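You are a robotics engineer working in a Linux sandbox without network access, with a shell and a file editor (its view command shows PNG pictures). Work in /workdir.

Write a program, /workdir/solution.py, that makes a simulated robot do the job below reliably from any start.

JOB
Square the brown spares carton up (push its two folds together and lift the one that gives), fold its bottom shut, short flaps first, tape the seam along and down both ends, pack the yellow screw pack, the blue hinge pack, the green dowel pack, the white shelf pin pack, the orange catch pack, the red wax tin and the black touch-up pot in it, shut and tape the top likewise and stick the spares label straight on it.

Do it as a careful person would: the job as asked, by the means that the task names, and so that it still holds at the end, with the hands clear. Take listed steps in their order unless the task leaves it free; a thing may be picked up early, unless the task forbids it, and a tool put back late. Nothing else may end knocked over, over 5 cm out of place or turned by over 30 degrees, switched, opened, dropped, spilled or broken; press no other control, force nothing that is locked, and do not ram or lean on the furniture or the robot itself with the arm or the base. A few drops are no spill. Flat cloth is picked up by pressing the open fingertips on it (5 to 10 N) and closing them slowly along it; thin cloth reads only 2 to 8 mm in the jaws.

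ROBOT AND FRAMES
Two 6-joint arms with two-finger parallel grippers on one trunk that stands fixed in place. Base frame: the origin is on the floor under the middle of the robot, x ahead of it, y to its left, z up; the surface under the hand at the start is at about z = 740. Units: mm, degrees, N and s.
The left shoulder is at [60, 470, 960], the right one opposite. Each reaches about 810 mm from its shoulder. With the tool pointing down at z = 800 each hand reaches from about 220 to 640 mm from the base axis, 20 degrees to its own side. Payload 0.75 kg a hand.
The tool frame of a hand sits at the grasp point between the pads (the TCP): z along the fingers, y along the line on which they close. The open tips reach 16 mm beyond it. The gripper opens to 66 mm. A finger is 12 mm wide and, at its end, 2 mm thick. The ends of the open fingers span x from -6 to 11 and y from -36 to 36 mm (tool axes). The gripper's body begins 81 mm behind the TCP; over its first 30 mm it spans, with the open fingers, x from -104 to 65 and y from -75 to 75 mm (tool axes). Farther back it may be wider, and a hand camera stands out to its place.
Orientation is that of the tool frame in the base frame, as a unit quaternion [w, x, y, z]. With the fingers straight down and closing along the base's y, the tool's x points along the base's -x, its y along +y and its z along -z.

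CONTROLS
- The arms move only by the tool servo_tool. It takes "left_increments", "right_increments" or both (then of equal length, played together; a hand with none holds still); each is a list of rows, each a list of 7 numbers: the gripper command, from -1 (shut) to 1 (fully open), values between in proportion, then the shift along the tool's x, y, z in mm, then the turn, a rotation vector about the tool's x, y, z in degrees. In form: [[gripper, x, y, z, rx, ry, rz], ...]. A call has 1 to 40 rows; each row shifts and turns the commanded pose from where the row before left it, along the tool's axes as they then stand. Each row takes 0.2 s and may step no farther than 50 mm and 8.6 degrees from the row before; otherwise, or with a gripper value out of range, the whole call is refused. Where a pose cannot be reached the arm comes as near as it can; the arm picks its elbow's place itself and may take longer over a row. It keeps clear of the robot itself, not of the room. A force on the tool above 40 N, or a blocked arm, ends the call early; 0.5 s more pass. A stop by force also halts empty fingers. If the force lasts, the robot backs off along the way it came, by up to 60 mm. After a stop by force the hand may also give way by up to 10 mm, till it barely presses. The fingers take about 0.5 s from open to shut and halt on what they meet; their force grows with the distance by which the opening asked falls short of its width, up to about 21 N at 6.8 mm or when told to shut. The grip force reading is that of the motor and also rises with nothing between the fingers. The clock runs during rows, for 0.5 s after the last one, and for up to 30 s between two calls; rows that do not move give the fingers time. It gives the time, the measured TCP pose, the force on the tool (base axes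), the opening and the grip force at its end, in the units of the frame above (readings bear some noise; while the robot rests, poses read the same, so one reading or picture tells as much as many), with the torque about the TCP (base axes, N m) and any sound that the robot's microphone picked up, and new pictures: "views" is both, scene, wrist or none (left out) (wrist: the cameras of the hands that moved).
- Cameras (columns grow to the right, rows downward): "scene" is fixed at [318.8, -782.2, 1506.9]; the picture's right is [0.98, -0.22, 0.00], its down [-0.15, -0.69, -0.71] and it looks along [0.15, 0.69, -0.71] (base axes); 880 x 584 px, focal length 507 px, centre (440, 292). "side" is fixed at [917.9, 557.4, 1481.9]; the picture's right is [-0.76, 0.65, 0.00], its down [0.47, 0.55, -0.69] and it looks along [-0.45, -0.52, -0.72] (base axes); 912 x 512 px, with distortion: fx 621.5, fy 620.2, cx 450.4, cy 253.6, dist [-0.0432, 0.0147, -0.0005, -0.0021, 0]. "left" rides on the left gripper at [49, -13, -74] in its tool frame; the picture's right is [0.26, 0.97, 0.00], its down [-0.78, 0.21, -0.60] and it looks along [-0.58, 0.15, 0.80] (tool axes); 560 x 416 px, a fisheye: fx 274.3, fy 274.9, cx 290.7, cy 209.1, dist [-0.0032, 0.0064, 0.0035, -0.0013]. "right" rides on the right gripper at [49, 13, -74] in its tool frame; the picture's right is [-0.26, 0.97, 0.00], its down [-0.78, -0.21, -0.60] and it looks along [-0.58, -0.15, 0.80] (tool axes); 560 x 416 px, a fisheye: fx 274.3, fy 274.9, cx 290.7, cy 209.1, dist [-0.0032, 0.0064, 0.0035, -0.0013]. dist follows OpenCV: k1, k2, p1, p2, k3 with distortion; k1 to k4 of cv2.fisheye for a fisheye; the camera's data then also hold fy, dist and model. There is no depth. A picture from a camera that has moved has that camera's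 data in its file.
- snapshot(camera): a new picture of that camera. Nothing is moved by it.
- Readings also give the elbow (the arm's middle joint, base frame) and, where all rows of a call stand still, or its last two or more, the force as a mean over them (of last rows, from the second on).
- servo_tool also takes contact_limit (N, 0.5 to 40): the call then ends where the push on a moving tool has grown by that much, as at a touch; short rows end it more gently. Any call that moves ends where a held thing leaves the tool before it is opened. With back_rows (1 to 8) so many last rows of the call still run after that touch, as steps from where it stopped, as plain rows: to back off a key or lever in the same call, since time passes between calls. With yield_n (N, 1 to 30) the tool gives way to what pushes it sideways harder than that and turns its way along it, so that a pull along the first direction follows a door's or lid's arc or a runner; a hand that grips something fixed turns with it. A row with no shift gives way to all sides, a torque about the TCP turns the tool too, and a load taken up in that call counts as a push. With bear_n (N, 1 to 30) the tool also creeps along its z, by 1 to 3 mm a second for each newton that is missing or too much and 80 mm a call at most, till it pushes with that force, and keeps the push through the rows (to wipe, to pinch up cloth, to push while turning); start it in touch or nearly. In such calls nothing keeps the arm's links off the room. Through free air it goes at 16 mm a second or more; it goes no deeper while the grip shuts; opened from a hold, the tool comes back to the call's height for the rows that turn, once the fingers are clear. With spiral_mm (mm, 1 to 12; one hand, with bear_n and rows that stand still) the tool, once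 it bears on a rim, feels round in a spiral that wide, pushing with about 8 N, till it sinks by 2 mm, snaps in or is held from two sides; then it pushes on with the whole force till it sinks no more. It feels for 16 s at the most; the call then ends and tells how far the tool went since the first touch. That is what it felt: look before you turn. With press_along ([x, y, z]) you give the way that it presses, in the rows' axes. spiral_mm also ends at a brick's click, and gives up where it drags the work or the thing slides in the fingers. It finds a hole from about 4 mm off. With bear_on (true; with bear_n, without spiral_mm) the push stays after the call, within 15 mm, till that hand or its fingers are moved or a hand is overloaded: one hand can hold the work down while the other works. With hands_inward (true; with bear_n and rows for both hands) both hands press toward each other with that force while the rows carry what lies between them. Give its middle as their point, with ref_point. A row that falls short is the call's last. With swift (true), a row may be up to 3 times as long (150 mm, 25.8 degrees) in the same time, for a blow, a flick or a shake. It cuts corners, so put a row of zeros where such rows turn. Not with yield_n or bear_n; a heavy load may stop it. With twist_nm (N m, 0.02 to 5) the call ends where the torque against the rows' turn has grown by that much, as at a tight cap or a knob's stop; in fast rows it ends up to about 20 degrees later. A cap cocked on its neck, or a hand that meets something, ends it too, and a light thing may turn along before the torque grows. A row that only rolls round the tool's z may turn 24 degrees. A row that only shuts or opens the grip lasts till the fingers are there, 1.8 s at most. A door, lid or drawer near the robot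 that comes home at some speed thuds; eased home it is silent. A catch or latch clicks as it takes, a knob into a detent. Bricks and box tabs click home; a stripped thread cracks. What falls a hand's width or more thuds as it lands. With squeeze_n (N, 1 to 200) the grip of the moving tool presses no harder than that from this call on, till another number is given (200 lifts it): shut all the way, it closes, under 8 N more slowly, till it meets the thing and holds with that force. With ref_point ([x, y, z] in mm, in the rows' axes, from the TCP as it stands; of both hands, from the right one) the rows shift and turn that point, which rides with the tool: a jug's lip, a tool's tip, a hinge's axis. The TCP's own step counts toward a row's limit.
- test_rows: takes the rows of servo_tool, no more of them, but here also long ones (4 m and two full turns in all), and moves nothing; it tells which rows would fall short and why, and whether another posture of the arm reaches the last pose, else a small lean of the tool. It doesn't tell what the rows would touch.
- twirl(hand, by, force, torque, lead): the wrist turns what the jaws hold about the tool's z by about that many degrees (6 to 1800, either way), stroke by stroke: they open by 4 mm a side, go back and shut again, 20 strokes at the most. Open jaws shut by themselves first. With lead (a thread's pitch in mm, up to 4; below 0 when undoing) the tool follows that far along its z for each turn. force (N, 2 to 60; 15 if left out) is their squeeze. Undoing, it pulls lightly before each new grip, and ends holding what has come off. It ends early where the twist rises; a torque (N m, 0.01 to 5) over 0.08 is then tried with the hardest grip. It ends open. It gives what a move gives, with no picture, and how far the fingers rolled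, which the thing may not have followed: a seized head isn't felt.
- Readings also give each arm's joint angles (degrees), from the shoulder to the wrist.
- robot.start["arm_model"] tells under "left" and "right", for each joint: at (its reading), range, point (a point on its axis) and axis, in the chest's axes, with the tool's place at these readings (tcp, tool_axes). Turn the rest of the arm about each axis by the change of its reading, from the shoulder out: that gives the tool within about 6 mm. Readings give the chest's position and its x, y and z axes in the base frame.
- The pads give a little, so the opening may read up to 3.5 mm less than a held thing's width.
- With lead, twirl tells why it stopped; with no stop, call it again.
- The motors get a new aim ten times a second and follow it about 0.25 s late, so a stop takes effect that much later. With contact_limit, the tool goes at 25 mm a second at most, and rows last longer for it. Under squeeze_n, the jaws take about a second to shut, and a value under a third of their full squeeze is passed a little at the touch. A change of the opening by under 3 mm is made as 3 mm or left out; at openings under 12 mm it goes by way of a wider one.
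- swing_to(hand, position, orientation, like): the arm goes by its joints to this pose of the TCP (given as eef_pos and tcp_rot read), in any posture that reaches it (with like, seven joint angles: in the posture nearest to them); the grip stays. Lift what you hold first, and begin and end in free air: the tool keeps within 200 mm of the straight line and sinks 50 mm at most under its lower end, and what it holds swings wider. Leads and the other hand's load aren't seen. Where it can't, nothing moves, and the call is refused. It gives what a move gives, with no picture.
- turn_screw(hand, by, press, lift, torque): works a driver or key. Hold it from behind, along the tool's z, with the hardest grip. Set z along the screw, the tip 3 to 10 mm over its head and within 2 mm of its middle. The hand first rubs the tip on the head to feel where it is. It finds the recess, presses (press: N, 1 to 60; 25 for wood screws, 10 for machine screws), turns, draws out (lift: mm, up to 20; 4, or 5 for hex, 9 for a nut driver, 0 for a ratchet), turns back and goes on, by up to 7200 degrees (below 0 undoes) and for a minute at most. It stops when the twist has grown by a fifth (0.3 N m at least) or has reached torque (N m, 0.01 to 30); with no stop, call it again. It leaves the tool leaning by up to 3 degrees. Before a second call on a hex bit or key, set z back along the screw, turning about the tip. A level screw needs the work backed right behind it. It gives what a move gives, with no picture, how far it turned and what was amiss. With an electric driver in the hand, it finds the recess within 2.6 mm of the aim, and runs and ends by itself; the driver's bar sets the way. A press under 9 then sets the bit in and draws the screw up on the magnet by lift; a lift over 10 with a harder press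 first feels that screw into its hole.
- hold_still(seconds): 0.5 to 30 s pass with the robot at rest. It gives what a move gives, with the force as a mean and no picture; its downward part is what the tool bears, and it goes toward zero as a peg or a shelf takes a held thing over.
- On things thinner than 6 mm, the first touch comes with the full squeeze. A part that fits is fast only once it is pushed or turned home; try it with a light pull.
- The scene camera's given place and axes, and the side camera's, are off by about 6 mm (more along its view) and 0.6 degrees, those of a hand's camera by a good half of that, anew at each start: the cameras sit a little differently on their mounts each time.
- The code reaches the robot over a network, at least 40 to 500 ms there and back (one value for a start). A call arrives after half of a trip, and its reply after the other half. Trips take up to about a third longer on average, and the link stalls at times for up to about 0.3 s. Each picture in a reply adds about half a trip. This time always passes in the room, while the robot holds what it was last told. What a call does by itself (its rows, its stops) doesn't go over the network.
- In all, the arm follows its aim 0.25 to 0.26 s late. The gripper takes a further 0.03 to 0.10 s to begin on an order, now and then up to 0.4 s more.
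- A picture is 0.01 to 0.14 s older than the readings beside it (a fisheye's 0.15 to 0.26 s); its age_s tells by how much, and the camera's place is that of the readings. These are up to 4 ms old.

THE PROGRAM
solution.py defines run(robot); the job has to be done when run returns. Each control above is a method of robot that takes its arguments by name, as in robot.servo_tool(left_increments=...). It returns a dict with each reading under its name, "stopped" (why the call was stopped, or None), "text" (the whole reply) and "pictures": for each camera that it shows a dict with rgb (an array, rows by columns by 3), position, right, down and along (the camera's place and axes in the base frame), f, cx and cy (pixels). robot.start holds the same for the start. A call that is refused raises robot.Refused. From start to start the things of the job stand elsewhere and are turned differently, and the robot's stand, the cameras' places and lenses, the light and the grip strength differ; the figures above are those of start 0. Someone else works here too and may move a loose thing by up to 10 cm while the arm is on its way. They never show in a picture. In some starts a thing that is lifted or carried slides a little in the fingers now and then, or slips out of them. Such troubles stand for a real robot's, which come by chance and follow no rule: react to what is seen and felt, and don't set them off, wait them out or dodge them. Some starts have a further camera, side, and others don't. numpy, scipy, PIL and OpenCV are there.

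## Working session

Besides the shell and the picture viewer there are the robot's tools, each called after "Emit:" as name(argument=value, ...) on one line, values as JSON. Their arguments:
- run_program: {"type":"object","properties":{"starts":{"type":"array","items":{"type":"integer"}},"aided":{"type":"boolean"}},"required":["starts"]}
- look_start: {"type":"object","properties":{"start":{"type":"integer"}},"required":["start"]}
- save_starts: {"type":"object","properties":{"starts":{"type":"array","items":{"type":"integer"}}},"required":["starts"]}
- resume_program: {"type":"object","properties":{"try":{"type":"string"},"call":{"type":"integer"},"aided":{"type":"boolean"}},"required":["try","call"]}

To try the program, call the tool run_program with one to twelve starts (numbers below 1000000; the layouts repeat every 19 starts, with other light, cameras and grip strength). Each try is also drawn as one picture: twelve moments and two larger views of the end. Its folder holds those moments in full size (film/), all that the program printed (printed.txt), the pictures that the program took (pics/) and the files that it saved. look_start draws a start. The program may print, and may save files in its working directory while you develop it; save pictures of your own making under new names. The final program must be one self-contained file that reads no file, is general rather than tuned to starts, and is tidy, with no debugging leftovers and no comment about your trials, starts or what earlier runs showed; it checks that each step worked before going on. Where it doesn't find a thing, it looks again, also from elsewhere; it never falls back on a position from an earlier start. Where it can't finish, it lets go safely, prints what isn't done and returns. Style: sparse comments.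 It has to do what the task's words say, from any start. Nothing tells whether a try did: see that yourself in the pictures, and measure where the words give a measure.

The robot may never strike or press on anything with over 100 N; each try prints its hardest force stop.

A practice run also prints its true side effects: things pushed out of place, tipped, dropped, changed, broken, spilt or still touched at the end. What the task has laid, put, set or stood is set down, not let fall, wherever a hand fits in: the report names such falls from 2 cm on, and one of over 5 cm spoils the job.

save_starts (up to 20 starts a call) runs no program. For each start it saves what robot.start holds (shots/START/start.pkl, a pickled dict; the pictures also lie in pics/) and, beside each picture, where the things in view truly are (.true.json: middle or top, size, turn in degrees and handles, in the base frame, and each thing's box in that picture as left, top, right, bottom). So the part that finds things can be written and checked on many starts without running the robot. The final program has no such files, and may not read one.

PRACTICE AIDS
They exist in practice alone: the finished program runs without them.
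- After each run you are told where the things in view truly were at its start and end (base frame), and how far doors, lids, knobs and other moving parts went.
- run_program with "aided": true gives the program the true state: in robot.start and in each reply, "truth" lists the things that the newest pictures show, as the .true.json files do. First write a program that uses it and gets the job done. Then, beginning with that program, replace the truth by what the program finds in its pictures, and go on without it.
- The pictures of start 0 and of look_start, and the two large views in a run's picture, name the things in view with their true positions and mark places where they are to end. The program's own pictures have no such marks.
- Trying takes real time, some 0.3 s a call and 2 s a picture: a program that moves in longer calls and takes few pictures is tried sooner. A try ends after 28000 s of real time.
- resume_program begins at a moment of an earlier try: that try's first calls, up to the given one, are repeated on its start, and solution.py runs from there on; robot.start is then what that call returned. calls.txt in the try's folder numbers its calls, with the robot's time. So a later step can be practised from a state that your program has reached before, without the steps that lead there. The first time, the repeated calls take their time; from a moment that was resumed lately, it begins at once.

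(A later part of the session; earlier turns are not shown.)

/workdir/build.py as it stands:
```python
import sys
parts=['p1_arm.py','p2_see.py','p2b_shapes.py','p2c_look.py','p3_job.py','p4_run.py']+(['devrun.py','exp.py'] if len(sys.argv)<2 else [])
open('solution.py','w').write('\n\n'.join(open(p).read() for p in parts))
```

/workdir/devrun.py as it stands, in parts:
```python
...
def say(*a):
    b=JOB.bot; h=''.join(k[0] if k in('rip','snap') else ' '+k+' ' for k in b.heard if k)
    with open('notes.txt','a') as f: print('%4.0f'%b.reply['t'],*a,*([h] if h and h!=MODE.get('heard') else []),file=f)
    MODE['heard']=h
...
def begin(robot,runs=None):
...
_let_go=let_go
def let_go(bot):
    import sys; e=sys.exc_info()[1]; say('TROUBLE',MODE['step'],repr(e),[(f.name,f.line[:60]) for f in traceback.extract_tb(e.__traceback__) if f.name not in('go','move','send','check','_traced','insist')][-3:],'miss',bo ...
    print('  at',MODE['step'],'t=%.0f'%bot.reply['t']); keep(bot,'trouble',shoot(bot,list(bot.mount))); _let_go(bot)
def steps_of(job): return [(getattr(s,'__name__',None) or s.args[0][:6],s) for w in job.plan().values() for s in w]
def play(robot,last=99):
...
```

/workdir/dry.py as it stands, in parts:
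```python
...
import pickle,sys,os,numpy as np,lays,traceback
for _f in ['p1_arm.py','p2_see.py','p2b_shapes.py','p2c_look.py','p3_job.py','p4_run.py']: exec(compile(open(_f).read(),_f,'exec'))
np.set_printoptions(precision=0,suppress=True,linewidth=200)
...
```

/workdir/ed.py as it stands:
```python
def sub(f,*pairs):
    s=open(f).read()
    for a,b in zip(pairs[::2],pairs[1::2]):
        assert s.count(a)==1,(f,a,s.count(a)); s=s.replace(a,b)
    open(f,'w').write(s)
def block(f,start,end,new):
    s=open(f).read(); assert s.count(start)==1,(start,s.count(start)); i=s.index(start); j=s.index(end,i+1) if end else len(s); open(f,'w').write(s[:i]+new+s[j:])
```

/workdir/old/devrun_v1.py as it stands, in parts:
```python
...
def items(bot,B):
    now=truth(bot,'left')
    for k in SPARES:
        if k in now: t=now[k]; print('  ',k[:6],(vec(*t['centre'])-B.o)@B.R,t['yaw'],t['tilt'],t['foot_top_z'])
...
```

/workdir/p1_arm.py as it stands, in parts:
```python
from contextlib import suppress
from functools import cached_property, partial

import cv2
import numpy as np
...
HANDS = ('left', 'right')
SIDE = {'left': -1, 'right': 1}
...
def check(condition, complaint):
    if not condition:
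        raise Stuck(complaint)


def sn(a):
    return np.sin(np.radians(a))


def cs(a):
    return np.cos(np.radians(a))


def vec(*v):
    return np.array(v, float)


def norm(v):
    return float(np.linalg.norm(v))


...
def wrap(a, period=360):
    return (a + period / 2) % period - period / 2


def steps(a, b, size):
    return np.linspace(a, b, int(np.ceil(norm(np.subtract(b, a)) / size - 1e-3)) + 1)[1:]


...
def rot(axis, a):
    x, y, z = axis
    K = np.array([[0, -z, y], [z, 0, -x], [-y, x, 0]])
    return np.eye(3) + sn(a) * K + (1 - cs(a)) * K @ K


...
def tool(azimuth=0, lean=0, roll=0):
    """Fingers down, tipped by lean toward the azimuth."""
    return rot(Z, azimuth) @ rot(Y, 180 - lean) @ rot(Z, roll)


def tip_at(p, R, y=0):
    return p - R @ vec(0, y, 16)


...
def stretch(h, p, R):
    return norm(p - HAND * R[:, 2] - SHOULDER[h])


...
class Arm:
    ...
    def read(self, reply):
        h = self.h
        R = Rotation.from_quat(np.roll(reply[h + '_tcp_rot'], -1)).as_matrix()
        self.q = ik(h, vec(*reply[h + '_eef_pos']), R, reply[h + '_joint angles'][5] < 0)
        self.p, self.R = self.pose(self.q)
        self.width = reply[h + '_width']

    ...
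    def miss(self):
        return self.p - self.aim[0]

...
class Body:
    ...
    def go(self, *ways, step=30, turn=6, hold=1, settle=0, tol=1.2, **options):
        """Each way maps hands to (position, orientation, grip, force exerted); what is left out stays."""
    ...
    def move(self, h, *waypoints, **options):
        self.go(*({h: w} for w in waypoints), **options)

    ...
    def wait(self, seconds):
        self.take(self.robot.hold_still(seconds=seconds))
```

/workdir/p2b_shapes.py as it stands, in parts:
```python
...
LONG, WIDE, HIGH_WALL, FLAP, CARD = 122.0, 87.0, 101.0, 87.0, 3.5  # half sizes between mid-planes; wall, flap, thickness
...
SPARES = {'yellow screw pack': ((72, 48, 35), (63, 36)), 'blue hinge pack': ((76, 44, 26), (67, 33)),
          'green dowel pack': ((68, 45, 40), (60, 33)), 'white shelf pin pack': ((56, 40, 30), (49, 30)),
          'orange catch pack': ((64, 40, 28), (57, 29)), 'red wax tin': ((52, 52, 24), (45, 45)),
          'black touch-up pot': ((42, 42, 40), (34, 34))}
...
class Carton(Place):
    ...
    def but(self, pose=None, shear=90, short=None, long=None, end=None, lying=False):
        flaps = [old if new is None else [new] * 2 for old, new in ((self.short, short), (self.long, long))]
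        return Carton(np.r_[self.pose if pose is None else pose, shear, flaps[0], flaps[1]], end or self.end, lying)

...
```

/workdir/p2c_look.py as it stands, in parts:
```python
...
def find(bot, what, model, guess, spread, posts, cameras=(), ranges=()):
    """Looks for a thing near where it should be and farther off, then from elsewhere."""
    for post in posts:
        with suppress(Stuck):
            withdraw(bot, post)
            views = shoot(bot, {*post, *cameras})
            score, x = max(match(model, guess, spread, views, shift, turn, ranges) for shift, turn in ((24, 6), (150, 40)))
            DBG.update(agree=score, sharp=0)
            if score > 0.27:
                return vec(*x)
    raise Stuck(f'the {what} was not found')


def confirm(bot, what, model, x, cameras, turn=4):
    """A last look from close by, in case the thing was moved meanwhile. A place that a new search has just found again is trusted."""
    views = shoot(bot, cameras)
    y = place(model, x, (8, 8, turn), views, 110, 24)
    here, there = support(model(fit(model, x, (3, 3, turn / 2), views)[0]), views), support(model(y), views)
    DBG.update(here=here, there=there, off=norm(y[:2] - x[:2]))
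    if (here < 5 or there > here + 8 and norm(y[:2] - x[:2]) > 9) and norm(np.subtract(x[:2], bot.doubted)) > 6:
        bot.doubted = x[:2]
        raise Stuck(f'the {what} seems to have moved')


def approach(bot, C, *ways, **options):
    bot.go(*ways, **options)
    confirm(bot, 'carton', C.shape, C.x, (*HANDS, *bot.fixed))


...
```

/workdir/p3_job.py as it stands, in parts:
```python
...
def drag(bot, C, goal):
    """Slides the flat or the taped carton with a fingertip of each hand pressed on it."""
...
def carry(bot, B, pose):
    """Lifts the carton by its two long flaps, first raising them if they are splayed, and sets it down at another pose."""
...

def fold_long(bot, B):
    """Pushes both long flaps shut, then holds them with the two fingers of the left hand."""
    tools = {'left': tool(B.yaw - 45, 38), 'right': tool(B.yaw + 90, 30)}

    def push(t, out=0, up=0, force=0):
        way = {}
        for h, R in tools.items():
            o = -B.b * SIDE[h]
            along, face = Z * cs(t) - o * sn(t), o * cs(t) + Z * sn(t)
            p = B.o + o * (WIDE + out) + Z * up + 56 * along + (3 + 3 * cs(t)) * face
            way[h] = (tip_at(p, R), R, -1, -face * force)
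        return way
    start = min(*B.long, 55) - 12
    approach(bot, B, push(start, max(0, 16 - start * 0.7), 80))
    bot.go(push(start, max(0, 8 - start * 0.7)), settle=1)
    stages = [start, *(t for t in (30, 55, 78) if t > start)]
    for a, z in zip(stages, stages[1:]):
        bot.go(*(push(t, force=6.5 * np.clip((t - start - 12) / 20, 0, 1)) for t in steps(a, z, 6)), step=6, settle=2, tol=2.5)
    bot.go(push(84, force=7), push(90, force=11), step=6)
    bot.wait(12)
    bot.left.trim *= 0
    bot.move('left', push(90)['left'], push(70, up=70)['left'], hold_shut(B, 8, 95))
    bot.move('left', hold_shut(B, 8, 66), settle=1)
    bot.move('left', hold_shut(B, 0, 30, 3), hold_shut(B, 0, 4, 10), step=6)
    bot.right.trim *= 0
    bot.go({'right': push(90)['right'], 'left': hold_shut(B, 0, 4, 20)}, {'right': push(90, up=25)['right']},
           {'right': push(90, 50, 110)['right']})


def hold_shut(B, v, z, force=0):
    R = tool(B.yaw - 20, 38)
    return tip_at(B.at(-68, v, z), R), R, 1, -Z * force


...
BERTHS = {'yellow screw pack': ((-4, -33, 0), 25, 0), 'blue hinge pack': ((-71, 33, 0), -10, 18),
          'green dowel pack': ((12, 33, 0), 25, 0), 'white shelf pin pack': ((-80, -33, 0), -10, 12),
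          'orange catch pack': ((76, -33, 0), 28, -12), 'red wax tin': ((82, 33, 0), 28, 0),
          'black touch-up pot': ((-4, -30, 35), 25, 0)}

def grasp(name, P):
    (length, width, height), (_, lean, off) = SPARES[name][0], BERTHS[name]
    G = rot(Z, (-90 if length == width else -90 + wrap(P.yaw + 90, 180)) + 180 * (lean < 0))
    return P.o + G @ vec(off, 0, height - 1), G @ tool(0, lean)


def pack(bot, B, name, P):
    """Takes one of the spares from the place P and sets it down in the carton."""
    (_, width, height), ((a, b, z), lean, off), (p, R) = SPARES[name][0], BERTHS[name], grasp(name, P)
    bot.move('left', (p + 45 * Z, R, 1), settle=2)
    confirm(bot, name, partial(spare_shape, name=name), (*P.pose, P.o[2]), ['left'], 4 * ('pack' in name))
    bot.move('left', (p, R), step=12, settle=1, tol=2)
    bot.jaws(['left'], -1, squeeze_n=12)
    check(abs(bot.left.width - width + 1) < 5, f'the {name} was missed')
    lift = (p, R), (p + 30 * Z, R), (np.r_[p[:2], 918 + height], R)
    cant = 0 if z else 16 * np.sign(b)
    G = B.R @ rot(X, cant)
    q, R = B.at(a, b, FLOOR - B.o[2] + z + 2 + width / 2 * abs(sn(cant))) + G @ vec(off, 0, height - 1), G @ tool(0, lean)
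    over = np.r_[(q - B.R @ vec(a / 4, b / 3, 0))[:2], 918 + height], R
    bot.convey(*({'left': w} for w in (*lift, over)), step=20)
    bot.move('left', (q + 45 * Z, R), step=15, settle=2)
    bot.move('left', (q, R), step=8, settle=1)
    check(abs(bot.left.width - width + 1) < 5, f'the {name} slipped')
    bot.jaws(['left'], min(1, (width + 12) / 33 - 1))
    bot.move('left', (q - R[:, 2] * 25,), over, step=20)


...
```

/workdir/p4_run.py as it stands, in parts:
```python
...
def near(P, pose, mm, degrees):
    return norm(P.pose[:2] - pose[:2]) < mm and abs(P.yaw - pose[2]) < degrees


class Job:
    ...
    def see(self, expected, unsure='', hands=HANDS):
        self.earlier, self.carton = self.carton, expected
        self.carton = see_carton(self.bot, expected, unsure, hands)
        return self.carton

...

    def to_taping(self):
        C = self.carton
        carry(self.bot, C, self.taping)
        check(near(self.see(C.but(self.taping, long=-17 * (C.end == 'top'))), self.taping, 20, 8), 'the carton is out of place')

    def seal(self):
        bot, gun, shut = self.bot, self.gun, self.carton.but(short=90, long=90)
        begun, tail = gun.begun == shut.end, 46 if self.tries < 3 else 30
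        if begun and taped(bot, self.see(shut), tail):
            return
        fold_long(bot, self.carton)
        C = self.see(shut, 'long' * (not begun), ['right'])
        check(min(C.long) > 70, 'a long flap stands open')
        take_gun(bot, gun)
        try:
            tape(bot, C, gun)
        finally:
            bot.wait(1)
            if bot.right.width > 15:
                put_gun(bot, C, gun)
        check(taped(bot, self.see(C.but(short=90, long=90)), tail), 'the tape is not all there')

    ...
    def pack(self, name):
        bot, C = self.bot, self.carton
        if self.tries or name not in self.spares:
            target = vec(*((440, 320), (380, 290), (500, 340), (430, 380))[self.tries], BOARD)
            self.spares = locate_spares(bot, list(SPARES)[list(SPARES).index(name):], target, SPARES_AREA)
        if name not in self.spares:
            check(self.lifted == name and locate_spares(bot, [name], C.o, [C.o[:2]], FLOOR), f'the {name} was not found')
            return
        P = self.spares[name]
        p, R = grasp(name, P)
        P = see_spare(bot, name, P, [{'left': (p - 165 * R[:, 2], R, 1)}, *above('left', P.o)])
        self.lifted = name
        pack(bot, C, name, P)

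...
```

View /workdir/v/a.png

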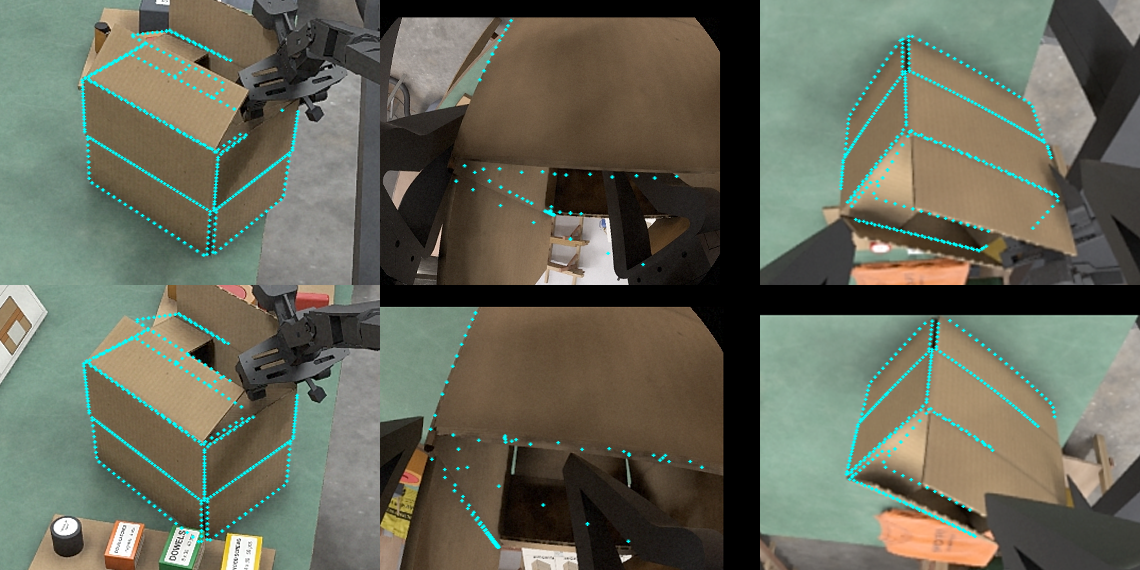

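```bash
cd /workdir && export OMP_NUM_THREADS=1 && python - <<'E'
from ed import *
block('p3_job.py','def fold_long(bot, B):','def hold_shut','''def fold_long(bot, B):
    """Pushes both long flaps shut. The fingers' flanks bear down on their edges first, or the carton would slide from the stiffer flap.
    If one flap is already creased, it goes first and holds the carton down."""
    def push(hands, t, out=0, up=0, force=0):
        way, flank = {}, max(t, 32)
        for h in hands:
            o, R = -B.b * SIDE[h], tool(B.yaw + 90 + 90 * SIDE[h], 35)
            along, face = Z * cs(flank) - o * sn(flank), o * cs(flank) + Z * sn(flank)
            edge = B.o + o * (WIDE + out - FLAP * sn(t)) + Z * (up + FLAP * cs(t)) + B.a * SIDE[h] * (flank - 60) / 2
            way[h] = (tip_at(edge - (16 + flank / 6) * along + (3 + 3 * cs(flank)) * face, R), R, -1, -face * force)
        return way
    angle = dict(zip(HANDS, B.long[::-1]))
    for hands in [HANDS] if np.ptp(B.long) < 30 else [[h] for h in sorted(HANDS, key=angle.get, reverse=True)]:
        start = min(55, *map(angle.get, hands)) - 12
        approach(bot, B, push(hands, start, 8, 80))
        bot.go(push(hands, start, 3), settle=1)
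        stages = [start, *(t for t in (30, 55, 78) if t > start)]
        for a, z in zip(stages, stages[1:]):
            bot.go(*(push(hands, t, force=(4.5 + t / 40) * np.clip((t - start - 12) / 20, 0, 1)) for t in steps(a, z, 6)), step=6, settle=2, tol=2.5)
        bot.go(push(hands, 84, force=7), push(hands, 90, force=11 if len(hands) > 1 else 15), step=6)
    bot.wait(12)
    check(max(abs(arm.miss[2]) for arm in bot.arm.values()) < 9, 'the long flaps did not shut')
    bot.left.trim *= 0
    bot.go(push(['left'], 90), push(['left'], 70, up=70), {'left': hold_shut(B, 8, 95)})
    bot.move('left', hold_shut(B, 8, 66), settle=1)
    bot.move('left', hold_shut(B, 0, 30, 3), hold_shut(B, 0, 4, 10), step=6)
    bot.right.trim *= 0
    bot.go({**push(['right'], 90), 'left': hold_shut(B, 0, 4, 20)}, push(['right'], 90, up=25), push(['right'], 90, 50, 110))
    check(abs(bot.left.miss[2]) < 12, 'the long flaps are not held')


''')
block('p3_job.py','def grasp(name, P):','    confirm(bot, name, partial','''def grasp(name, P, turn=0, slide=0, side=0):
    (length, width, height), (_, lean, off) = SPARES[name][0], BERTHS[name]
    G = rot(Z, turn - 90 + wrap(P.yaw + 90, 180) * (length > width) + 180 * (lean < 0))
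    return P.o + G @ vec(off + slide, side, height - 1), G @ tool(0, lean)


def free_grasp(name, P, others):
    """The opening, turn and shifts of the grasp that leave the fingertips most room between a spare and its neighbours."""
    length, width, _ = SPARES[name][0]

    def room(choice):
        opening, turn, slide, side = choice
        p, R = grasp(name, P, turn, slide, side)
        tips = p + np.array([*product((-6, 6), (-1 - opening / 2, 1 + opening / 2), (-15, 0, 16))]) @ R.T
        gaps = [np.hypot(*(np.abs((tips - Q.o) @ Q.R) - vec(*SPARES[n][0]) / 2).clip(0).T[:2]).min() for n, Q in others.items()]
        awkward = abs(turn) / 50 + abs(slide) / 10 + max(0, stretch('left', p, R) - 594) / 20
        return min(12, (opening - width) / 2 + 1 - abs(side), *gaps) + opening / 100 - awkward
    turns, slides = ([0], (0, -8, 8)) if length > width else (range(-90, 91, 30), [0])
    return max(product(np.arange(66, width + 5, -4), turns, slides, range(-6, 7)), key=room)


def pack(bot, B, name, P, others):
    """Takes one of the spares from the place P and sets it down in the carton."""
    (_, width, height), ((a, b, z), lean, off) = SPARES[name][0], BERTHS[name]
    opening, turn, slide, side = free_grasp(name, P, others)
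    p, R = grasp(name, P, turn, slide, side)
    bot.move('left', (p + 45 * Z, R, opening / 33 - 1), settle=2)
''')
sub('p3_job.py','G @ vec(off, 0, height - 1), G @ tool(0, lean)\n    over','G @ vec(off + slide, 0, height - 1), G @ tool(0, lean)\n    over')
sub('p1_arm.py','from functools import cached_property, partial\n','from functools import cached_property, partial\nfrom itertools import product\n')
sub('p4_run.py','''        P = self.spares[name]
''','''        P = self.spares.pop(name)
''')
sub('p4_run.py','pack(bot, C, name, P)','pack(bot, C, name, P, self.spares)')
sub('p2c_look.py','if score > 0.27:','if score > 0.22:')
sub('p2c_look.py',"if (here < 5 or there > here + 8 and norm(y[:2] - x[:2]) > 9) and norm(","if norm(y[:2] - x[:2]) > 9 and (here < 5 or there > here + 8) and norm(")
E
grep -n "def block" -A8 ed.py; timeout 500 python dry.py "[0,3,5,9,14,18]" 5 | grep -E "seal|pack|calls|cannot"; grep -A9 -E "^89[0-9].* pack " runs/072_start136/trace.txt | head -8 | cut -c1-12,70-200; python t43.py '07*'
```

```text
6:def block(f,start,end,new):
7-    s=open(f).read(); assert s.count(start)==1,(start,s.count(start)); i=s.index(start); j=s.index(end,i+1) if end else len(s); open(f,'w').write(s[:i]+new+s[j:])
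0 t1192 calls348 pics223; 3 t1184 calls346 pics223; 5 t1176 calls339 pics223; 9 t1174 calls337 pics223; 14 t1178 calls337 pics223; 18 t1183 calls347 pics223; 
5 seal rq5=12@5 r:handle=-12@0 hands=15@9 rq6=9@3
9 pack l:sheet=-2@18 l:green=13@9 l:white=12@14 l:black=15@9 lq2=6@14
19 seal r:handle=-12@0 hands=13@5 rq6=9@3
894.1 pack b306.7 824.6] miss [2.2 0.1 5.6] F [0, 1, 2] w 66.1  
895.1 pack b305.8 817.5] miss [-0.  -0.8 -1.5] F [1, 1, 2] w 66.1  
896.1 pack b306.1 816.8] miss [-1.  -0.5 -2.2] F [-2, 1, 2] w 66.1  
898.1 pack b0.  304.3 802.7] miss [14.6 -2.3 28.7] F [3, 0, 20] w 65.0  
899.1 pack b1.9 308.9 765. ] miss [-3.5  2.4 -9. ] F [-4, 2, 15] w 65.8  
902.3 pack b8] miss [-0.3  1.9 -9.2] F [-1, 0, 12] w 43.7  
911.7 pack b | l [375.4   9.7 944.8] miss [-0.3  0.5  0.8] F [-9, 16, -5] w 43.4  
914.3 pack b388.1  23.7 825.4] miss [ 0.4 -2.5  0.8] F [1, -1, 3] w 43.4  
carton 21 s0 pct [40. 60. 89.]
  true pose, off>7: [('117', 12, 100, 113), ('121', 12, 77, 88)]
  displaced, weakest: [[10.0, -22.0, -5.0], [10.0, -5.0, 21.0], [19.0, -36.0, -5.0], [30.0, 37.0, 80.0], [66.0, -32.0, 12.0]]
tape gun 34 s0 pct [-12.   6. 109.]
  true pose, off>7: [('117', 24, 43, 113), ('131', 18, 73, 147)]
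  displaced, weakest: [[13.0, -14.0, 4.0], [53.0, -33.0, -11.0], [13.0, -27.0, -0.0], [77.0, -6.0, 20.0], [21.0, -44.0, -12.0]]
label 13 s0 pct [21. 25. 38.]
  true pose, off>7: [('150', 14, 21, 21)]
  displaced, weakest: [[87.0, -3.0, 25.0], [21.0, 5.0, 38.0], [74.0, -10.0, 22.0], [57.0, -7.0, 31.0], [57.0, -3.0, 36.0]]
spare 90 s0 pct [-35.  31.  50.]
  true pose, off>7: [('121', 83, -35, 19), ('130', 53, -14, 33), ('136', 61, -26, 51), ('143', 156, -18, 0), ('149', 154, -18, 0)]
  displaced, weakest: [[100.0, -9.0, -0.0], [33.0, 0.0, 13.0], [38.0, -6.0, 10.0], [72.0, -5.0, 13.0], [109.0, -0.0, 20.0]]
```

```bash
cd /workdir && export OMP_NUM_THREADS=1 && python - <<'E'
from ed import *
block('p4_run.py','    def to_taping(self):','    def seal(self):','''    def to_taping(self):
        bot, C = self.bot, self.carton
        if near(C, self.taping, 20, 8):
            return
        if max(C.long) < 20:
            carry(bot, C, self.taping)
            C = C.but(long=-17 * (C.end == 'top'))
        else:
            if min(C.long) < 35:
                fold_long(bot, C)
                let_go(bot)
                C = self.see(C.but(long=53))
            drag(bot, C, self.taping)
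        check(near(self.see(C.but(self.taping)), self.taping, 20, 8), 'the carton is out of place')

''')
sub('p4_run.py','''            return
        fold_long(bot, self.carton)
        C = self.see(shut, 'long' * (not begun), ['right'])
        check(min(C.long) > 70, 'a long flap stands open')
''','''            return
        self.to_taping()
        fold_long(bot, self.carton)
        C = self.see(self.carton.but(short=90, long=90), 'long' * (not begun), ['right'])
        check(min(C.long) > 70 and near(C, self.taping, 30, 11), 'the carton is not shut in its place')
''')
sub('devrun.py',"""import sys; e=sys.exc_info()[1]; say(""","""import sys; e=sys.exc_info()[1]
    if e is None: return _let_go(bot)
    say(""")
E
cat > exp.py <<'E'
def run(robot):
    begin(robot); MODE['step']=(5,'seal'); FILM.update(fold_long=['scene','right'],push=['scene'])
    fold_long(JOB.bot,JOB.carton); JOB.see(JOB.carton.but(short=90,long=90),'long',['right'])
E
python build.py; cat mk.py; python mk.py 072_start151
```

```text
"mk.py RUN: call numbers of the marks"
import sys,glob,pickle
d=glob.glob('runs/'+sys.argv[1]+'*')[0]; C=[l.split() for l in open(d+'/calls.txt') if l[0].isdigit()]
print(d,[(l[1],next((c[0] for c in C if abs(float(c[1])-l[0])<0.06),None)) for l in pickle.load(open(d+'/log.pkl','rb'))][-int(sys.argv[2]) if len(sys.argv)>2 else -8:])
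runs/072_start151 [('0 look_around', '53'), ('1 square', '90'), ('2 stand', '107'), ('3 short_flaps', '121'), ('4 to_taping', '138')]
```

Emit:
resume_program(try="072_start151", call=138, aided=true)

```text
start 151: the program ran to its end; ended at 477 s after 57 calls; force stops 0; side effects: sp carton back bottom is still touched; sp carton front bottom is still touched; picture: runs/073_start151/film.png
truly, at the start (base frame, mm): brown spares carton middle [451.0, 16.0, 742.0], turned -85.0 degrees; yellow screw pack middle [390.0, 250.0, 766.0], turned -86.0 degrees; brown spares carton inside top [406.0, 12.0, 828.0], turned -85.0 degrees; blue hinge pack middle [390.0, 350.0, 762.0], turned -93.0 degrees; green dowel pack middle [470.0, 250.0, 769.0], turned -95.0 degrees; white shelf pin pack middle [470.0, 350.0, 764.0], turned -84.0 degrees; orange catch pack middle [550.0, 250.0, 763.0], turned -88.0 degrees; red wax tin middle [555.0, 350.0, 761.0], turned -90.0 degrees; black touch-up pot middle [630.0, 255.0, 769.0], turned -90.0 degrees; spares label middle [496.0, -496.0, 824.0], turned -86.0 degrees; brown spares carton back bottom flap middle [371.0, -161.0, 752.0], turned to 0.0 degrees (shut 90.0, open 0.0); brown spares carton front bottom flap middle [357.0, 8.0, 742.0], turned to 0.0 degrees (shut 90.0, open 0.0); brown spares carton right bottom flap middle [377.0, -196.0, 745.0], turned to -0.0 degrees (shut 90.0, open 0.0); brown spares carton back wall middle [464.0, -154.0, 752.0], turned to 178.0 degrees (shut 90.0, open 0.0); brown spares carton left bottom flap middle [358.0, 43.0, 749.0], turned to 0.0 degrees (shut 90.0, open 0.0); brown spares carton right wall middle [467.0, -189.0, 745.0], turned to 2.0 degrees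 (shut 90.0, open 0.0)
truly, at the end (base frame, mm): brown spares carton middle [339.0, -207.0, 876.0], turned -34.0 degrees; yellow screw pack middle [390.0, 250.0, 766.0], turned -86.0 degrees; brown spares carton inside top [387.0, -135.0, 921.0], turned -34.0 degrees; blue hinge pack middle [390.0, 350.0, 762.0], turned -93.0 degrees; green dowel pack middle [469.0, 256.0, 769.0], turned -92.0 degrees; white shelf pin pack middle [470.0, 350.0, 764.0], turned -84.0 degrees; orange catch pack middle [550.0, 250.0, 763.0], turned -88.0 degrees; red wax tin middle [555.0, 350.0, 761.0], turned -90.0 degrees; black touch-up pot middle [630.0, 255.0, 769.0], turned -90.0 degrees; spares label middle [496.0, -496.0, 824.0], turned -86.0 degrees; brown spares carton left bottom flap middle [320.0, -88.0, 923.0], turned to 90.0 degrees (shut 90.0, open 0.0); brown spares carton left wall middle [283.0, -66.0, 876.0], turned to 92.1 degrees (shut 90.0, open 0.0); brown spares carton back bottom flap middle [406.0, -95.0, 927.0], turned to 90.3 degrees (shut 90.0, open 0.0); brown spares carton front bottom flap middle [363.0, -171.0, 927.0], turned to 90.3 degrees (shut 90.0, open 0.0); brown spares carton back wall middle [430.0, -59.0, 876.0], turned to 87.9 degrees (shut 90.0, open 0.0); brown spares carton right bottom flap middle [449.0, -178.0, 923.0], turned to 90.0 degrees (shut 90.0, open 0.0)
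truly, parts that move: brown spares carton back bottom flap turns from 90 (shut) to 0 (open) degrees: 0 at the start, -1.4 to 90.3 on the way, 90.3 at the end; brown spares carton front bottom flap turns from 90 (shut) to 0 (open) degrees: 0 at the start, -1 to 90.3 on the way, 90.3 at the end; brown spares carton right bottom flap turns from 90 (shut) to 0 (open) degrees: -0 at the start, -1.5 to 140.1 on the way, 90 at the end; brown spares carton back wall turns from 90 (shut) to 0 (open) degrees: 178 at the start, 45 to 178 on the way, 87.9 at the end; brown spares carton left bottom flap turns from 90 (shut) to 0 (open) degrees: 0 at the start, -1.7 to 140.6 on the way, 90 at the end; brown spares carton right wall turns from 90 (shut) to 0 (open) degrees: 2 at the start, 2 to 135 on the way, 92.1 at the end; brown spares carton left wall turns from 90 (shut) to 0 (open) degrees: 2 at the start, 2 to 93.6 on the way, 92.1 at the end; brown spares carton left top flap turns from 90 (shut) to 0 (open) degrees: 0 at the start, 0 to 0 on the way, 0 at the end
resumed 4 to_taping /workdir/runs/072_start151/log.pkl 0.6099019513591585
```

```bash
cd /workdir && cat tr.py | head -20; cut -c1-8,70-260 runs/073_start151/trace.txt | sed 's/right wall[^)]*)//; s/w 0.0//g' | awk '/miss/{printf "%s",$0; next} {print ""; print}' | head -5 >/dev/null; python - <<'E'
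import re
L=open('/workdir/runs/073_start151/trace.txt').read().split('\n')
for l in L:
    if 'miss' in l: print('\n',l.split()[0],*['%s %s'%m for m in re.findall(r'\| (\w) \[.*?\] miss (\[.*?\])',l)],end=' ')
    elif l: print(re.sub(r'[\'(),]| bottom| botto| bott','',l.strip()),end='')
E
cat runs/073_start151/notes.txt
```

```text
"tr.py RUN_startS t0 t1 [func regex]: compact trace"
import sys,re
on=False
for l in open(f'runs/{sys.argv[1]}/trace.txt'):
    l=l.rstrip()
    if l[0]!=' ':
        m=re.match(r'(\S+) (\S+) (.*?) \| (.*)',l); t=float(m[1]); on=float(sys.argv[2])<=t<=float(sys.argv[3]) and (len(sys.argv)<5 or re.match(sys.argv[4],m[2]))
        if on: s='\n%.0f %s %s'%(t,re.sub(r"bot\.|'|move|\(|\)|,|\*",'',m[3])[:26],re.sub(r' F \[.*?\]','',m[4]) if 'F' not in sys.argv else m[4])
    elif on: s=' '+re.sub(r"\[\(.*\)\]",lambda m:' '.join(re.findall(r"(-?\d+)\)",m[0])) if 'A' in sys.argv else '',l).replace('carton','C').replace('roller','R').replace('grip','g').replace('twist','tw')
    if on: print(re.sub(r'-?\d+\.\d*(?=[ \]])(?=[^\[]*\])',lambda m:'%.0f'%float(m[0]),re.sub(r' +',' ',s)).replace('[ ','[').replace(' ]',']').replace('miss ','m'),end='')
print()

 401.2 l [-0.8  0.9  5. ] r [ 0.6 -0.2  0.4] carton [ 338. -203.  876.] yaw -33 [front 0 back  0 left  85 right 85]
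 407.2 l [1.9 0.5 5.1] r [1.7 0.2 0.5] carton [ 338. -203.  876.] yaw -33 [front 0 back  0 left  85 right 85]
 409.9 l [-1.   0.8 -5.7] r [-0.6 -0.2 -1. ] carton [ 338. -203.  876.] yaw -33 [back  0 front 0 right 85 left  85 right wall 89]
 415.6 l [-0.1 -0.2  1.9] r [2.1 0.3 0.4] carton [ 340. -203.  876.] yaw -33 [front 29 back  29 left  86 right 86]
 420.1 l [6.1 2.3 0.6] r [-2.8  4.8  1.9] carton [ 340. -203.  876.] yaw -33 [back  53 front 57 left  88 right 88]
 422.8 l [-0.8 -0.8 -2.5] r [-0.7  3.   0.2] carton [ 340. -204.  876.] yaw -33 [front 59 back  58 left  88 right 88]
 425.6 l [-2.4 -0.7 -2.8] r [-0.8  2.6  0. ] carton [ 339. -205.  876.] yaw -33 [front 59 back  58 left  88 right 88]
 429.8 l [ 1.3 -0.2  2.8] r [-4.7  5.9 -0.8] carton [ 340. -205.  876.] yaw -34 [front 84 back  77 left  89 right 90 right wall 92]
 432.4 l [-0.5  0.3 -1.7] r [ 1.7 -0.6 -2.5] carton [ 340. -205.  876.] yaw -34 [back  82 front 86 right 90 left  90 right wall 92]
 435.1 r [ 3.1 -0.9 -3.1] carton [ 340. -205.  876.] yaw -34 [back  82 front 86 right 90 left  90 right wall 92]
 438.4 l [ 2.2 -0.5  2.4] r [-1.2  2.2  5.2] carton [ 341. -205.  876.] yaw -34 [back  90 front 90 right 90 left  90 right wall 92]
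 456.2 l [ 1.8 -0.9 -0.7] carton [ 340. -206.  876.] yaw -34 [front 90 right 90 back  53 left  90 right wall 92]
 458.9 l [ 0.3 -0.7  2.1] carton [ 340. -206.  876.] yaw -34 [front 90 right 90 left  90 back  53 right wall 92]
 461.5 l [2.1 0.1 1. ] carton [ 340. -206.  876.] yaw -34 [front 90 right 90 left  90 back  53 right wall 92]
 466.4 l [-1.9 -0.3  1.3] carton [ 340. -206.  876.] yaw -34 [left  90 front 90 right 90 back  90 right wall 92]
 470.6 r [ 0.7  0.8 -3.2] l [-2.8 -1.2  1.3] carton [ 339. -207.  876.] yaw -34 [left  90 back  90 front 90 right 90]
 475.1 r [-1.3 -0.6  0.7]  401 confirm carton 148 148 0
 475 carton 387 -134 -34 93 90 90 90 88 | e 2 -1 0 1 0 0 0 -2 | 0.58
```

```bash
cd /workdir && ls && cat exp.py && wc -l p*.py devrun.py && cat build.py
```

```text
__pycache__
ba.py
build.py
c2.py
cam.py
core.py
d0.py
d1.py
design.py
devrun.py
dry.py
dry2.py
dx.py
ed.py
exp.py
kin.py
lay.py
lays.py
mk.py
old
p1_arm.py
p2_see.py
p2b_shapes.py
p2c_look.py
p3_job.py
p4_run.py
pics
runs
sh.py
shots
show.py
solution.py
start0
t1.py
t10.py
t11.py
t12.py
t13.py
t14.py
t15.py
t16.py
t17.py
t18.py
t19.py
t2.py
t20.py
t21.py
t3.py
t30.py
t31.py
t32.py
t33.py
t34.py
t35.py
t36.py
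t37.py
t38.py
t39.py
t4.py
t40.py
t41.py
t42.py
t43.py
t44.py
t45.py
t46.py
t47.py
t48.py
t49.py
t5.py
t50.py
t51.py
t6.py
t7.py
t8.py
t9.py
tools.py
tr.py
v
vt.py
vv.py
def run(robot):
    begin(robot); MODE['step']=(5,'seal'); FILM.update(fold_long=['scene','right'],push=['scene'])
    fold_long(JOB.bot,JOB.carton); JOB.see(JOB.carton.but(short=90,long=90),'long',['right'])
  312 p1_arm.py
  330 p2_see.py
  113 p2b_shapes.py
  207 p2c_look.py
  437 p3_job.py
  185 p4_run.py
  126 devrun.py
 1710 total
import sys
parts=['p1_arm.py','p2_see.py','p2b_shapes.py','p2c_look.py','p3_job.py','p4_run.py']+(['devrun.py','exp.py'] if len(sys.argv)<2 else [])
open('solution.py','w').write('\n\n'.join(open(p).read() for p in parts))
```

```bash
cd /workdir && cat devrun.py && python mk.py 072_start136 20
```

```text
"dev only: truth, logs of views, state log for resume"
import pickle,glob,copy,os,time,traceback
np.set_printoptions(precision=1,suppress=True,linewidth=200)
LOG=[]; T={}; NOW={}; MODE={'eyes':'truth'}; COUNT=[0]
def shoot(bot,cameras):
    out=[]; NOW.clear()
    for name in cameras:
        r=bot.robot.snapshot(camera=name); NOW.update({t['name'].replace('brown spares carton ','').replace('brown spares ',''):t for t in r.get('truth',[])})
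        out.append(View(bot,name,r['pictures'][name])); out[-1].raw=r['pictures'][name]
    T.update(NOW); LAST[:]=out; bot.views=out; return out
LAST=[]
def keep(bot,what,views,**k):
    COUNT[0]+=1; os.makedirs('looks',exist_ok=True)
    raw=[(v.name,{**v.raw,'rgb':cv2.imencode('.png',v.rgb)[1]},v.arms) for v in views]
    pickle.dump(dict(what=what,views=raw,offset={h:a.offset for h,a in bot.arm.items()},stand=bot.left.stand,mount=bot.mount,gain=bot.gain,truth=dict(NOW),t=bot.reply['t'],step=MODE.get('step'),hand=(bot.right.p,bot.right.R),**k),open('looks/%03d.pkl'%COUNT[0],'wb'))
def true_carton(end,lying,guess):
    c=lambda k:vec(*T[k]['centre']); yaw=T['carton']['yaw']; x=vec(*guess)
    x[2]=yaw=guess[2]+wrap(yaw-guess[2],180); R=rot(Z,yaw); x[3]=sh=T['right wall']['now'] if 'right wall' in T else 90
    mid=c('carton') if lying else c('carton')+(1 if end=='bottom' else -1)*87*(R[:,1]*sn(sh)+R[:,0]*cs(sh))
    x[:2]=mid[:2]; names=('left','right','front','back') if end=='bottom' else ('left','right','back','front')
    for i,k in enumerate(names): x[4+i]=T.get(f'{k} {end} flap',{}).get('now',x[4+i])
    return x
def true_x(what,guess):
    if what=='flat carton': t=T['carton']; return np.r_[t['centre'][:2],t['yaw'],guess[3:]]
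    if what=='carton': return true_carton(*MODE['carton'],guess)
    if what=='label': t=T['spares label']; return vec(*t['centre'][:2],t['yaw']+90,guess[3])
    if what=='tape gun': t=T['red carton tape gun']; return vec(*t['handles'][0][:2],t['yaw'])
    t=T[what]; return vec(*t['centre'][:2],guess[2]+wrap(t['yaw']-guess[2],180)*('pack' in what),t['foot_top_z'][0])
_find,_see_carton,_see_grip,_locate,_bearings,_confirm,_taped=find,see_carton,see_grip,locate_spares,get_bearings,confirm,taped
I=lambda x:' '.join('%d'%round(v) for v in x)
def find(bot,what,model,guess,spread,posts,cameras=(),*a,**k):
    try: x=_find(bot,what,model,guess,spread,posts,cameras,*a,**k)
    except Stuck: keep(bot,what,LAST,guess=guess,carton=MODE.get('carton'),true=None); say('NOTFOUND',what,'%.2f %.2f'%(DBG.get('agree',0),DBG.get('sharp',0))); raise
    try: tr=true_x(what,guess) if T else None
    except KeyError: tr=None
    say(what[:10],I(x),'| e',None if tr is None else I(x-tr),'| %.2f'%DBG['agree'])
    keep(bot,what,LAST,guess=guess,carton=MODE.get('carton'),true=tr,x=x,spread=spread,ranges=a[0] if a else ()); return x
def see_carton(bot,C,*a,**k): MODE['carton']=(C.end,C.lying); return _see_carton(bot,C,*a,**k)
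def confirm(bot,what,model,x,*a):
    try: _confirm(bot,what,model,x,*a)
    finally:
        say('confirm',what[:10],I([DBG['here'],DBG['there'],DBG['off']]))
        if DBG['here']<20 or DBG['off']>6: keep(bot,'confirm '+what,LAST,guess=x,carton=MODE.get('carton'))
def taped(bot,C,tail):
    DBG['tape']=[]; v=bot.views; r=_taped(bot,C,tail); say('taped',r,*['n%d:%s'%((c>=0).sum(),I(100*np.percentile(c[c>=0],[0,20])) if (c>=0).any() else '') for c in DBG['tape']]); keep(bot,'taped',v,guess=C.x,carton=(C.end,False)); return r
def gun_in_hand(bot):
    t=T['red carton tape gun']; H=np.array(t['handles'][0]); d=np.array(t['centre'])-H
    y=-bot.right.R[:,1]; e=d-y*(d@y); ang=np.degrees(np.arctan2(d@y,norm(e)))-10.7
    x=unit(e)*cs(ang)+y*sn(ang); y=unit(y-x*(x@y)); G=np.c_[x,y,np.cross(x,y)]
    return H,G,ang,np.degrees(np.arctan2(-bot.right.R[:,2]@G[:,2],bot.right.R[:,2]@unit(e))),(bot.right.p-H)@G
def see_grip(bot,gun):
    guess=(gun.grip[0],gun.grip[2],gun.splay,0); _see_grip(bot,gun); tr=None
    if T: H,G,tw,phi,grip=gun_in_hand(bot); tr=vec(grip[0],grip[2],phi,tw)
    say('grip',gun.grip[::2],round(gun.splay,1),tr,bot.right.width); keep(bot,'grip',LAST,guess=guess,true=tr)
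def locate_spares(bot,*a): DBG['spares']={}; r=_locate(bot,*a); say('spares',*['%s %.2f e%s'%(k[:3],s,I([norm(vec(*x[:2])-T[k]['centre'][:2])]) if k in T else '') for k,(s,x) in DBG['spares'].items()]); keep(bot,'spares',DBG['views']); return r
def get_bearings(bot):
    t=time.process_time(); views=_bearings(bot); keep(bot,'tour',views); say('cal',bot.left.offset,bot.right.offset,bot.left.stand,bot.fixed,'like %.2f'%DBG['likeness'].min(),'cpu %.0f'%(time.process_time()-t)); return views
_send=Body.send; FILM={}
def _traced(bot,rows,**o):
    try: _send(bot,rows,**o)
    finally:
        r=bot.reply; fr=[f for f in traceback.extract_stack() if f.name not in('go','move','roll','jaws','_traced','withdraw','convey','approach','bear','_approach')][-1]; st=MODE.get('step',(0,''))
        f=open('trace.txt','a'); f.write('%.1f %s %s | %s\n'%(r['t'],fr.name,fr.line[:60],' | '.join('%s %s miss %s F %s w %.1f'%(h[0],bot.arm[h].p,bot.arm[h].miss,vec(*r[h+'_contact_force']).round().astype(int).tolist(),bot.arm[h].width) for h in rows)+' '+str(r.get('heard') or '')+' '+str(r['stopped'] or '')))
        if fr.name in FILM:
            keepl=list(LAST); bv=getattr(bot,'views',None); now=dict(NOW); v=shoot(bot,[c for c in FILM[fr.name] if c in bot.mount][:2]); os.makedirs('reel',exist_ok=True)
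            for w in v: cv2.imwrite('reel/%06.1f_%s.jpg'%(r['t'],w.name),w.rgb[...,::-1],[1,92])
            pickle.dump(dict(truth=dict(NOW),hands={h:(a.p,a.R) for h,a in bot.arm.items()},cams={w.name:(w.p,w.R,w.f,w.c) for w in v}),open('reel/%06.1f.pkl'%r['t'],'wb'))
            if 'carton' in NOW: f.write('      carton %s yaw %.0f %s\n'%(vec(*T['carton']['centre']),T['carton']['yaw'],[(k[:12],round(t['now'])) for k,t in NOW.items() if 'now' in t and ('right wall' in k or MODE.get('carton',('bottom',))[0]+' flap' in k)]))
            if fr.name in('tape','take_gun','put_gun') and 'red carton tape gun' in NOW:
                H,G,tw,phi,grip=gun_in_hand(bot); B=JOB.carton; f.write('      roller %s grip %s phi %.1f twist %.1f\n'%((H+G@ROLLER-B.o)@B.R,grip,phi,tw))
            LAST[:]=keepl; bot.views=bv; NOW.clear(); NOW.update(now)
        f.close()
Body.send=_traced
def say(*a):
    b=JOB.bot; h=''.join(k[0] if k in('rip','snap') else ' '+k+' ' for k in b.heard if k)
    with open('notes.txt','a') as f: print('%4.0f'%b.reply['t'],*a,*([h] if h and h!=MODE.get('heard') else []),file=f)
    MODE['heard']=h
def mark(name):
    bot=JOB.bot; st={k:v for k,v in vars(JOB).items() if k!='bot'}; bs={k:v for k,v in vars(bot).items() if k not in('robot','reply','arm','left','right','views')}
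    pk=lambda v:('@',type(v).__name__,{k:pk(w) for k,w in vars(v).items()}) if isinstance(v,(Place,Gun)) else {k:pk(w) for k,w in v.items()} if isinstance(v,dict) else copy.deepcopy(v)
    LOG.append((bot.reply['t'],name,{h:copy.deepcopy(vars(a)) for h,a in bot.arm.items()},dict(T),pk(st),pk(bs))); pickle.dump(LOG,open('log.pkl','wb')); say('MARK',name)
def begin(robot,runs=None):
    "resumes at the mark of these earlier runs whose time and pose match robot.start"
    global JOB
    if robot.start['t']<1: JOB=Job(robot); return 0
    def un(v):
        if isinstance(v,tuple) and v and isinstance(v[0],str) and v[0]=='@': o=object.__new__(globals()[v[1]]); vars(o).update(un(v[2])); return o
        return {k:un(w) for k,w in v.items()} if isinstance(v,dict) else v
    best=(9,)
    for f in sorted(glob.glob('/workdir/runs/*/log.pkl'))[::-1]:
        if int(f.split('/')[-2][:3])<65: continue
        L=pickle.load(open(f,'rb'))
        for i,l in enumerate(L):
            d=abs(l[0]-robot.start['t'])+sum(norm(fk(h,l[2][h]['q'])[0]-robot.start[h+'_eef_pos']) for h in HANDS)
            if d<best[0]-0.01: best=(d,L[:i+1],f)
    LOG.extend(best[1]); _,name,arms,tr,st,bs=LOG[-1]; print('resumed',name,best[2],best[0])
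    JOB=object.__new__(Job); JOB.bot=bot=object.__new__(Body); bot.doubted=np.zeros(2); vars(bot).update(un(bs)); bot.robot=robot; bot.arm={h:Arm(h) for h in HANDS}; bot.left,bot.right=bot.arm['left'],bot.arm['right']
    for h,a in bot.arm.items(): vars(a).update(arms[h])
    vars(JOB).update(un(st)); T.update(tr); bot.wait(0.5); return int(name.split()[0])+1
_let_go=let_go
def let_go(bot):
    import sys; e=sys.exc_info()[1]
    if e is None: return _let_go(bot)
    say('TROUBLE',MODE['step'],repr(e),[(f.name,f.line[:60]) for f in traceback.extract_tb(e.__traceback__) if f.name not in('go','move','send','check','_traced','insist')][-3:],'miss',bot.left.miss,bot.right.miss)
    print('  at',MODE['step'],'t=%.0f'%bot.reply['t']); keep(bot,'trouble',shoot(bot,list(bot.mount))); _let_go(bot)
def steps_of(job): return [(getattr(s,'__name__',None) or s.args[0][:6],s) for w in job.plan().values() for s in w]
def play(robot,last=99):
    first=begin(robot)
    for i,(name,step) in list(enumerate(steps_of(JOB)))[first:last+1]:
        MODE['step']=(i,name)
        if not JOB.insist(step): print('GAVE UP',i,name); return False
        if i==0: say('work',JOB.work,'inset',JOB.inset[0],'taping',JOB.taping)
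        JOB.bot.wait(0.5); mark('%d %s'%(i,name)); JOB.bot.heard=[]
    import resource; print('finished t=%.0f cpu %.0f rss %d'%(JOB.bot.reply['t'],time.process_time(),resource.getrusage(0).ru_maxrss//1024)); return True
def begin_at(robot,run,index):
    "restores the calibration and the job from a mark of that run; the arms are taken as they stand"
    global JOB
    def un(v):
        if isinstance(v,tuple) and v and isinstance(v[0],str) and v[0]=='@': o=object.__new__(globals()[v[1]]); vars(o).update(un(v[2])); return o
        return {k:un(w) for k,w in v.items()} if isinstance(v,dict) else v
    _,name,arms,tr,st,bs=next(l for l in pickle.load(open(f'/workdir/runs/{run}/log.pkl','rb')) if int(l[1].split()[0])==index)
    JOB=object.__new__(Job); JOB.bot=bot=object.__new__(Body); bot.doubted=np.zeros(2); vars(bot).update(un(bs)); bot.robot=robot; bot.arm={h:Arm(h) for h in HANDS}; bot.left,bot.right=bot.arm['left'],bot.arm['right']
    for h,a in bot.arm.items(): vars(a).update(arms[h])
    vars(JOB).update(un(st)); bot.take(robot.start)
    for a in bot.arm.values(): a.rebase(a.q); a.grip=a.width/33-1 if a.width>3 else -1
    return bot
runs/072_start136 [('0 look_around', '55'), ('1 square', '97'), ('2 stand', '116'), ('3 short_flaps', '132'), ('4 to_taping', '151'), ('5 seal', '246'), ('6 turn_over', '280'), ('7 stand', '300'), ('8 spread', '329'), ('9 yellow', '350'), ('10 blue h', '417')]
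```

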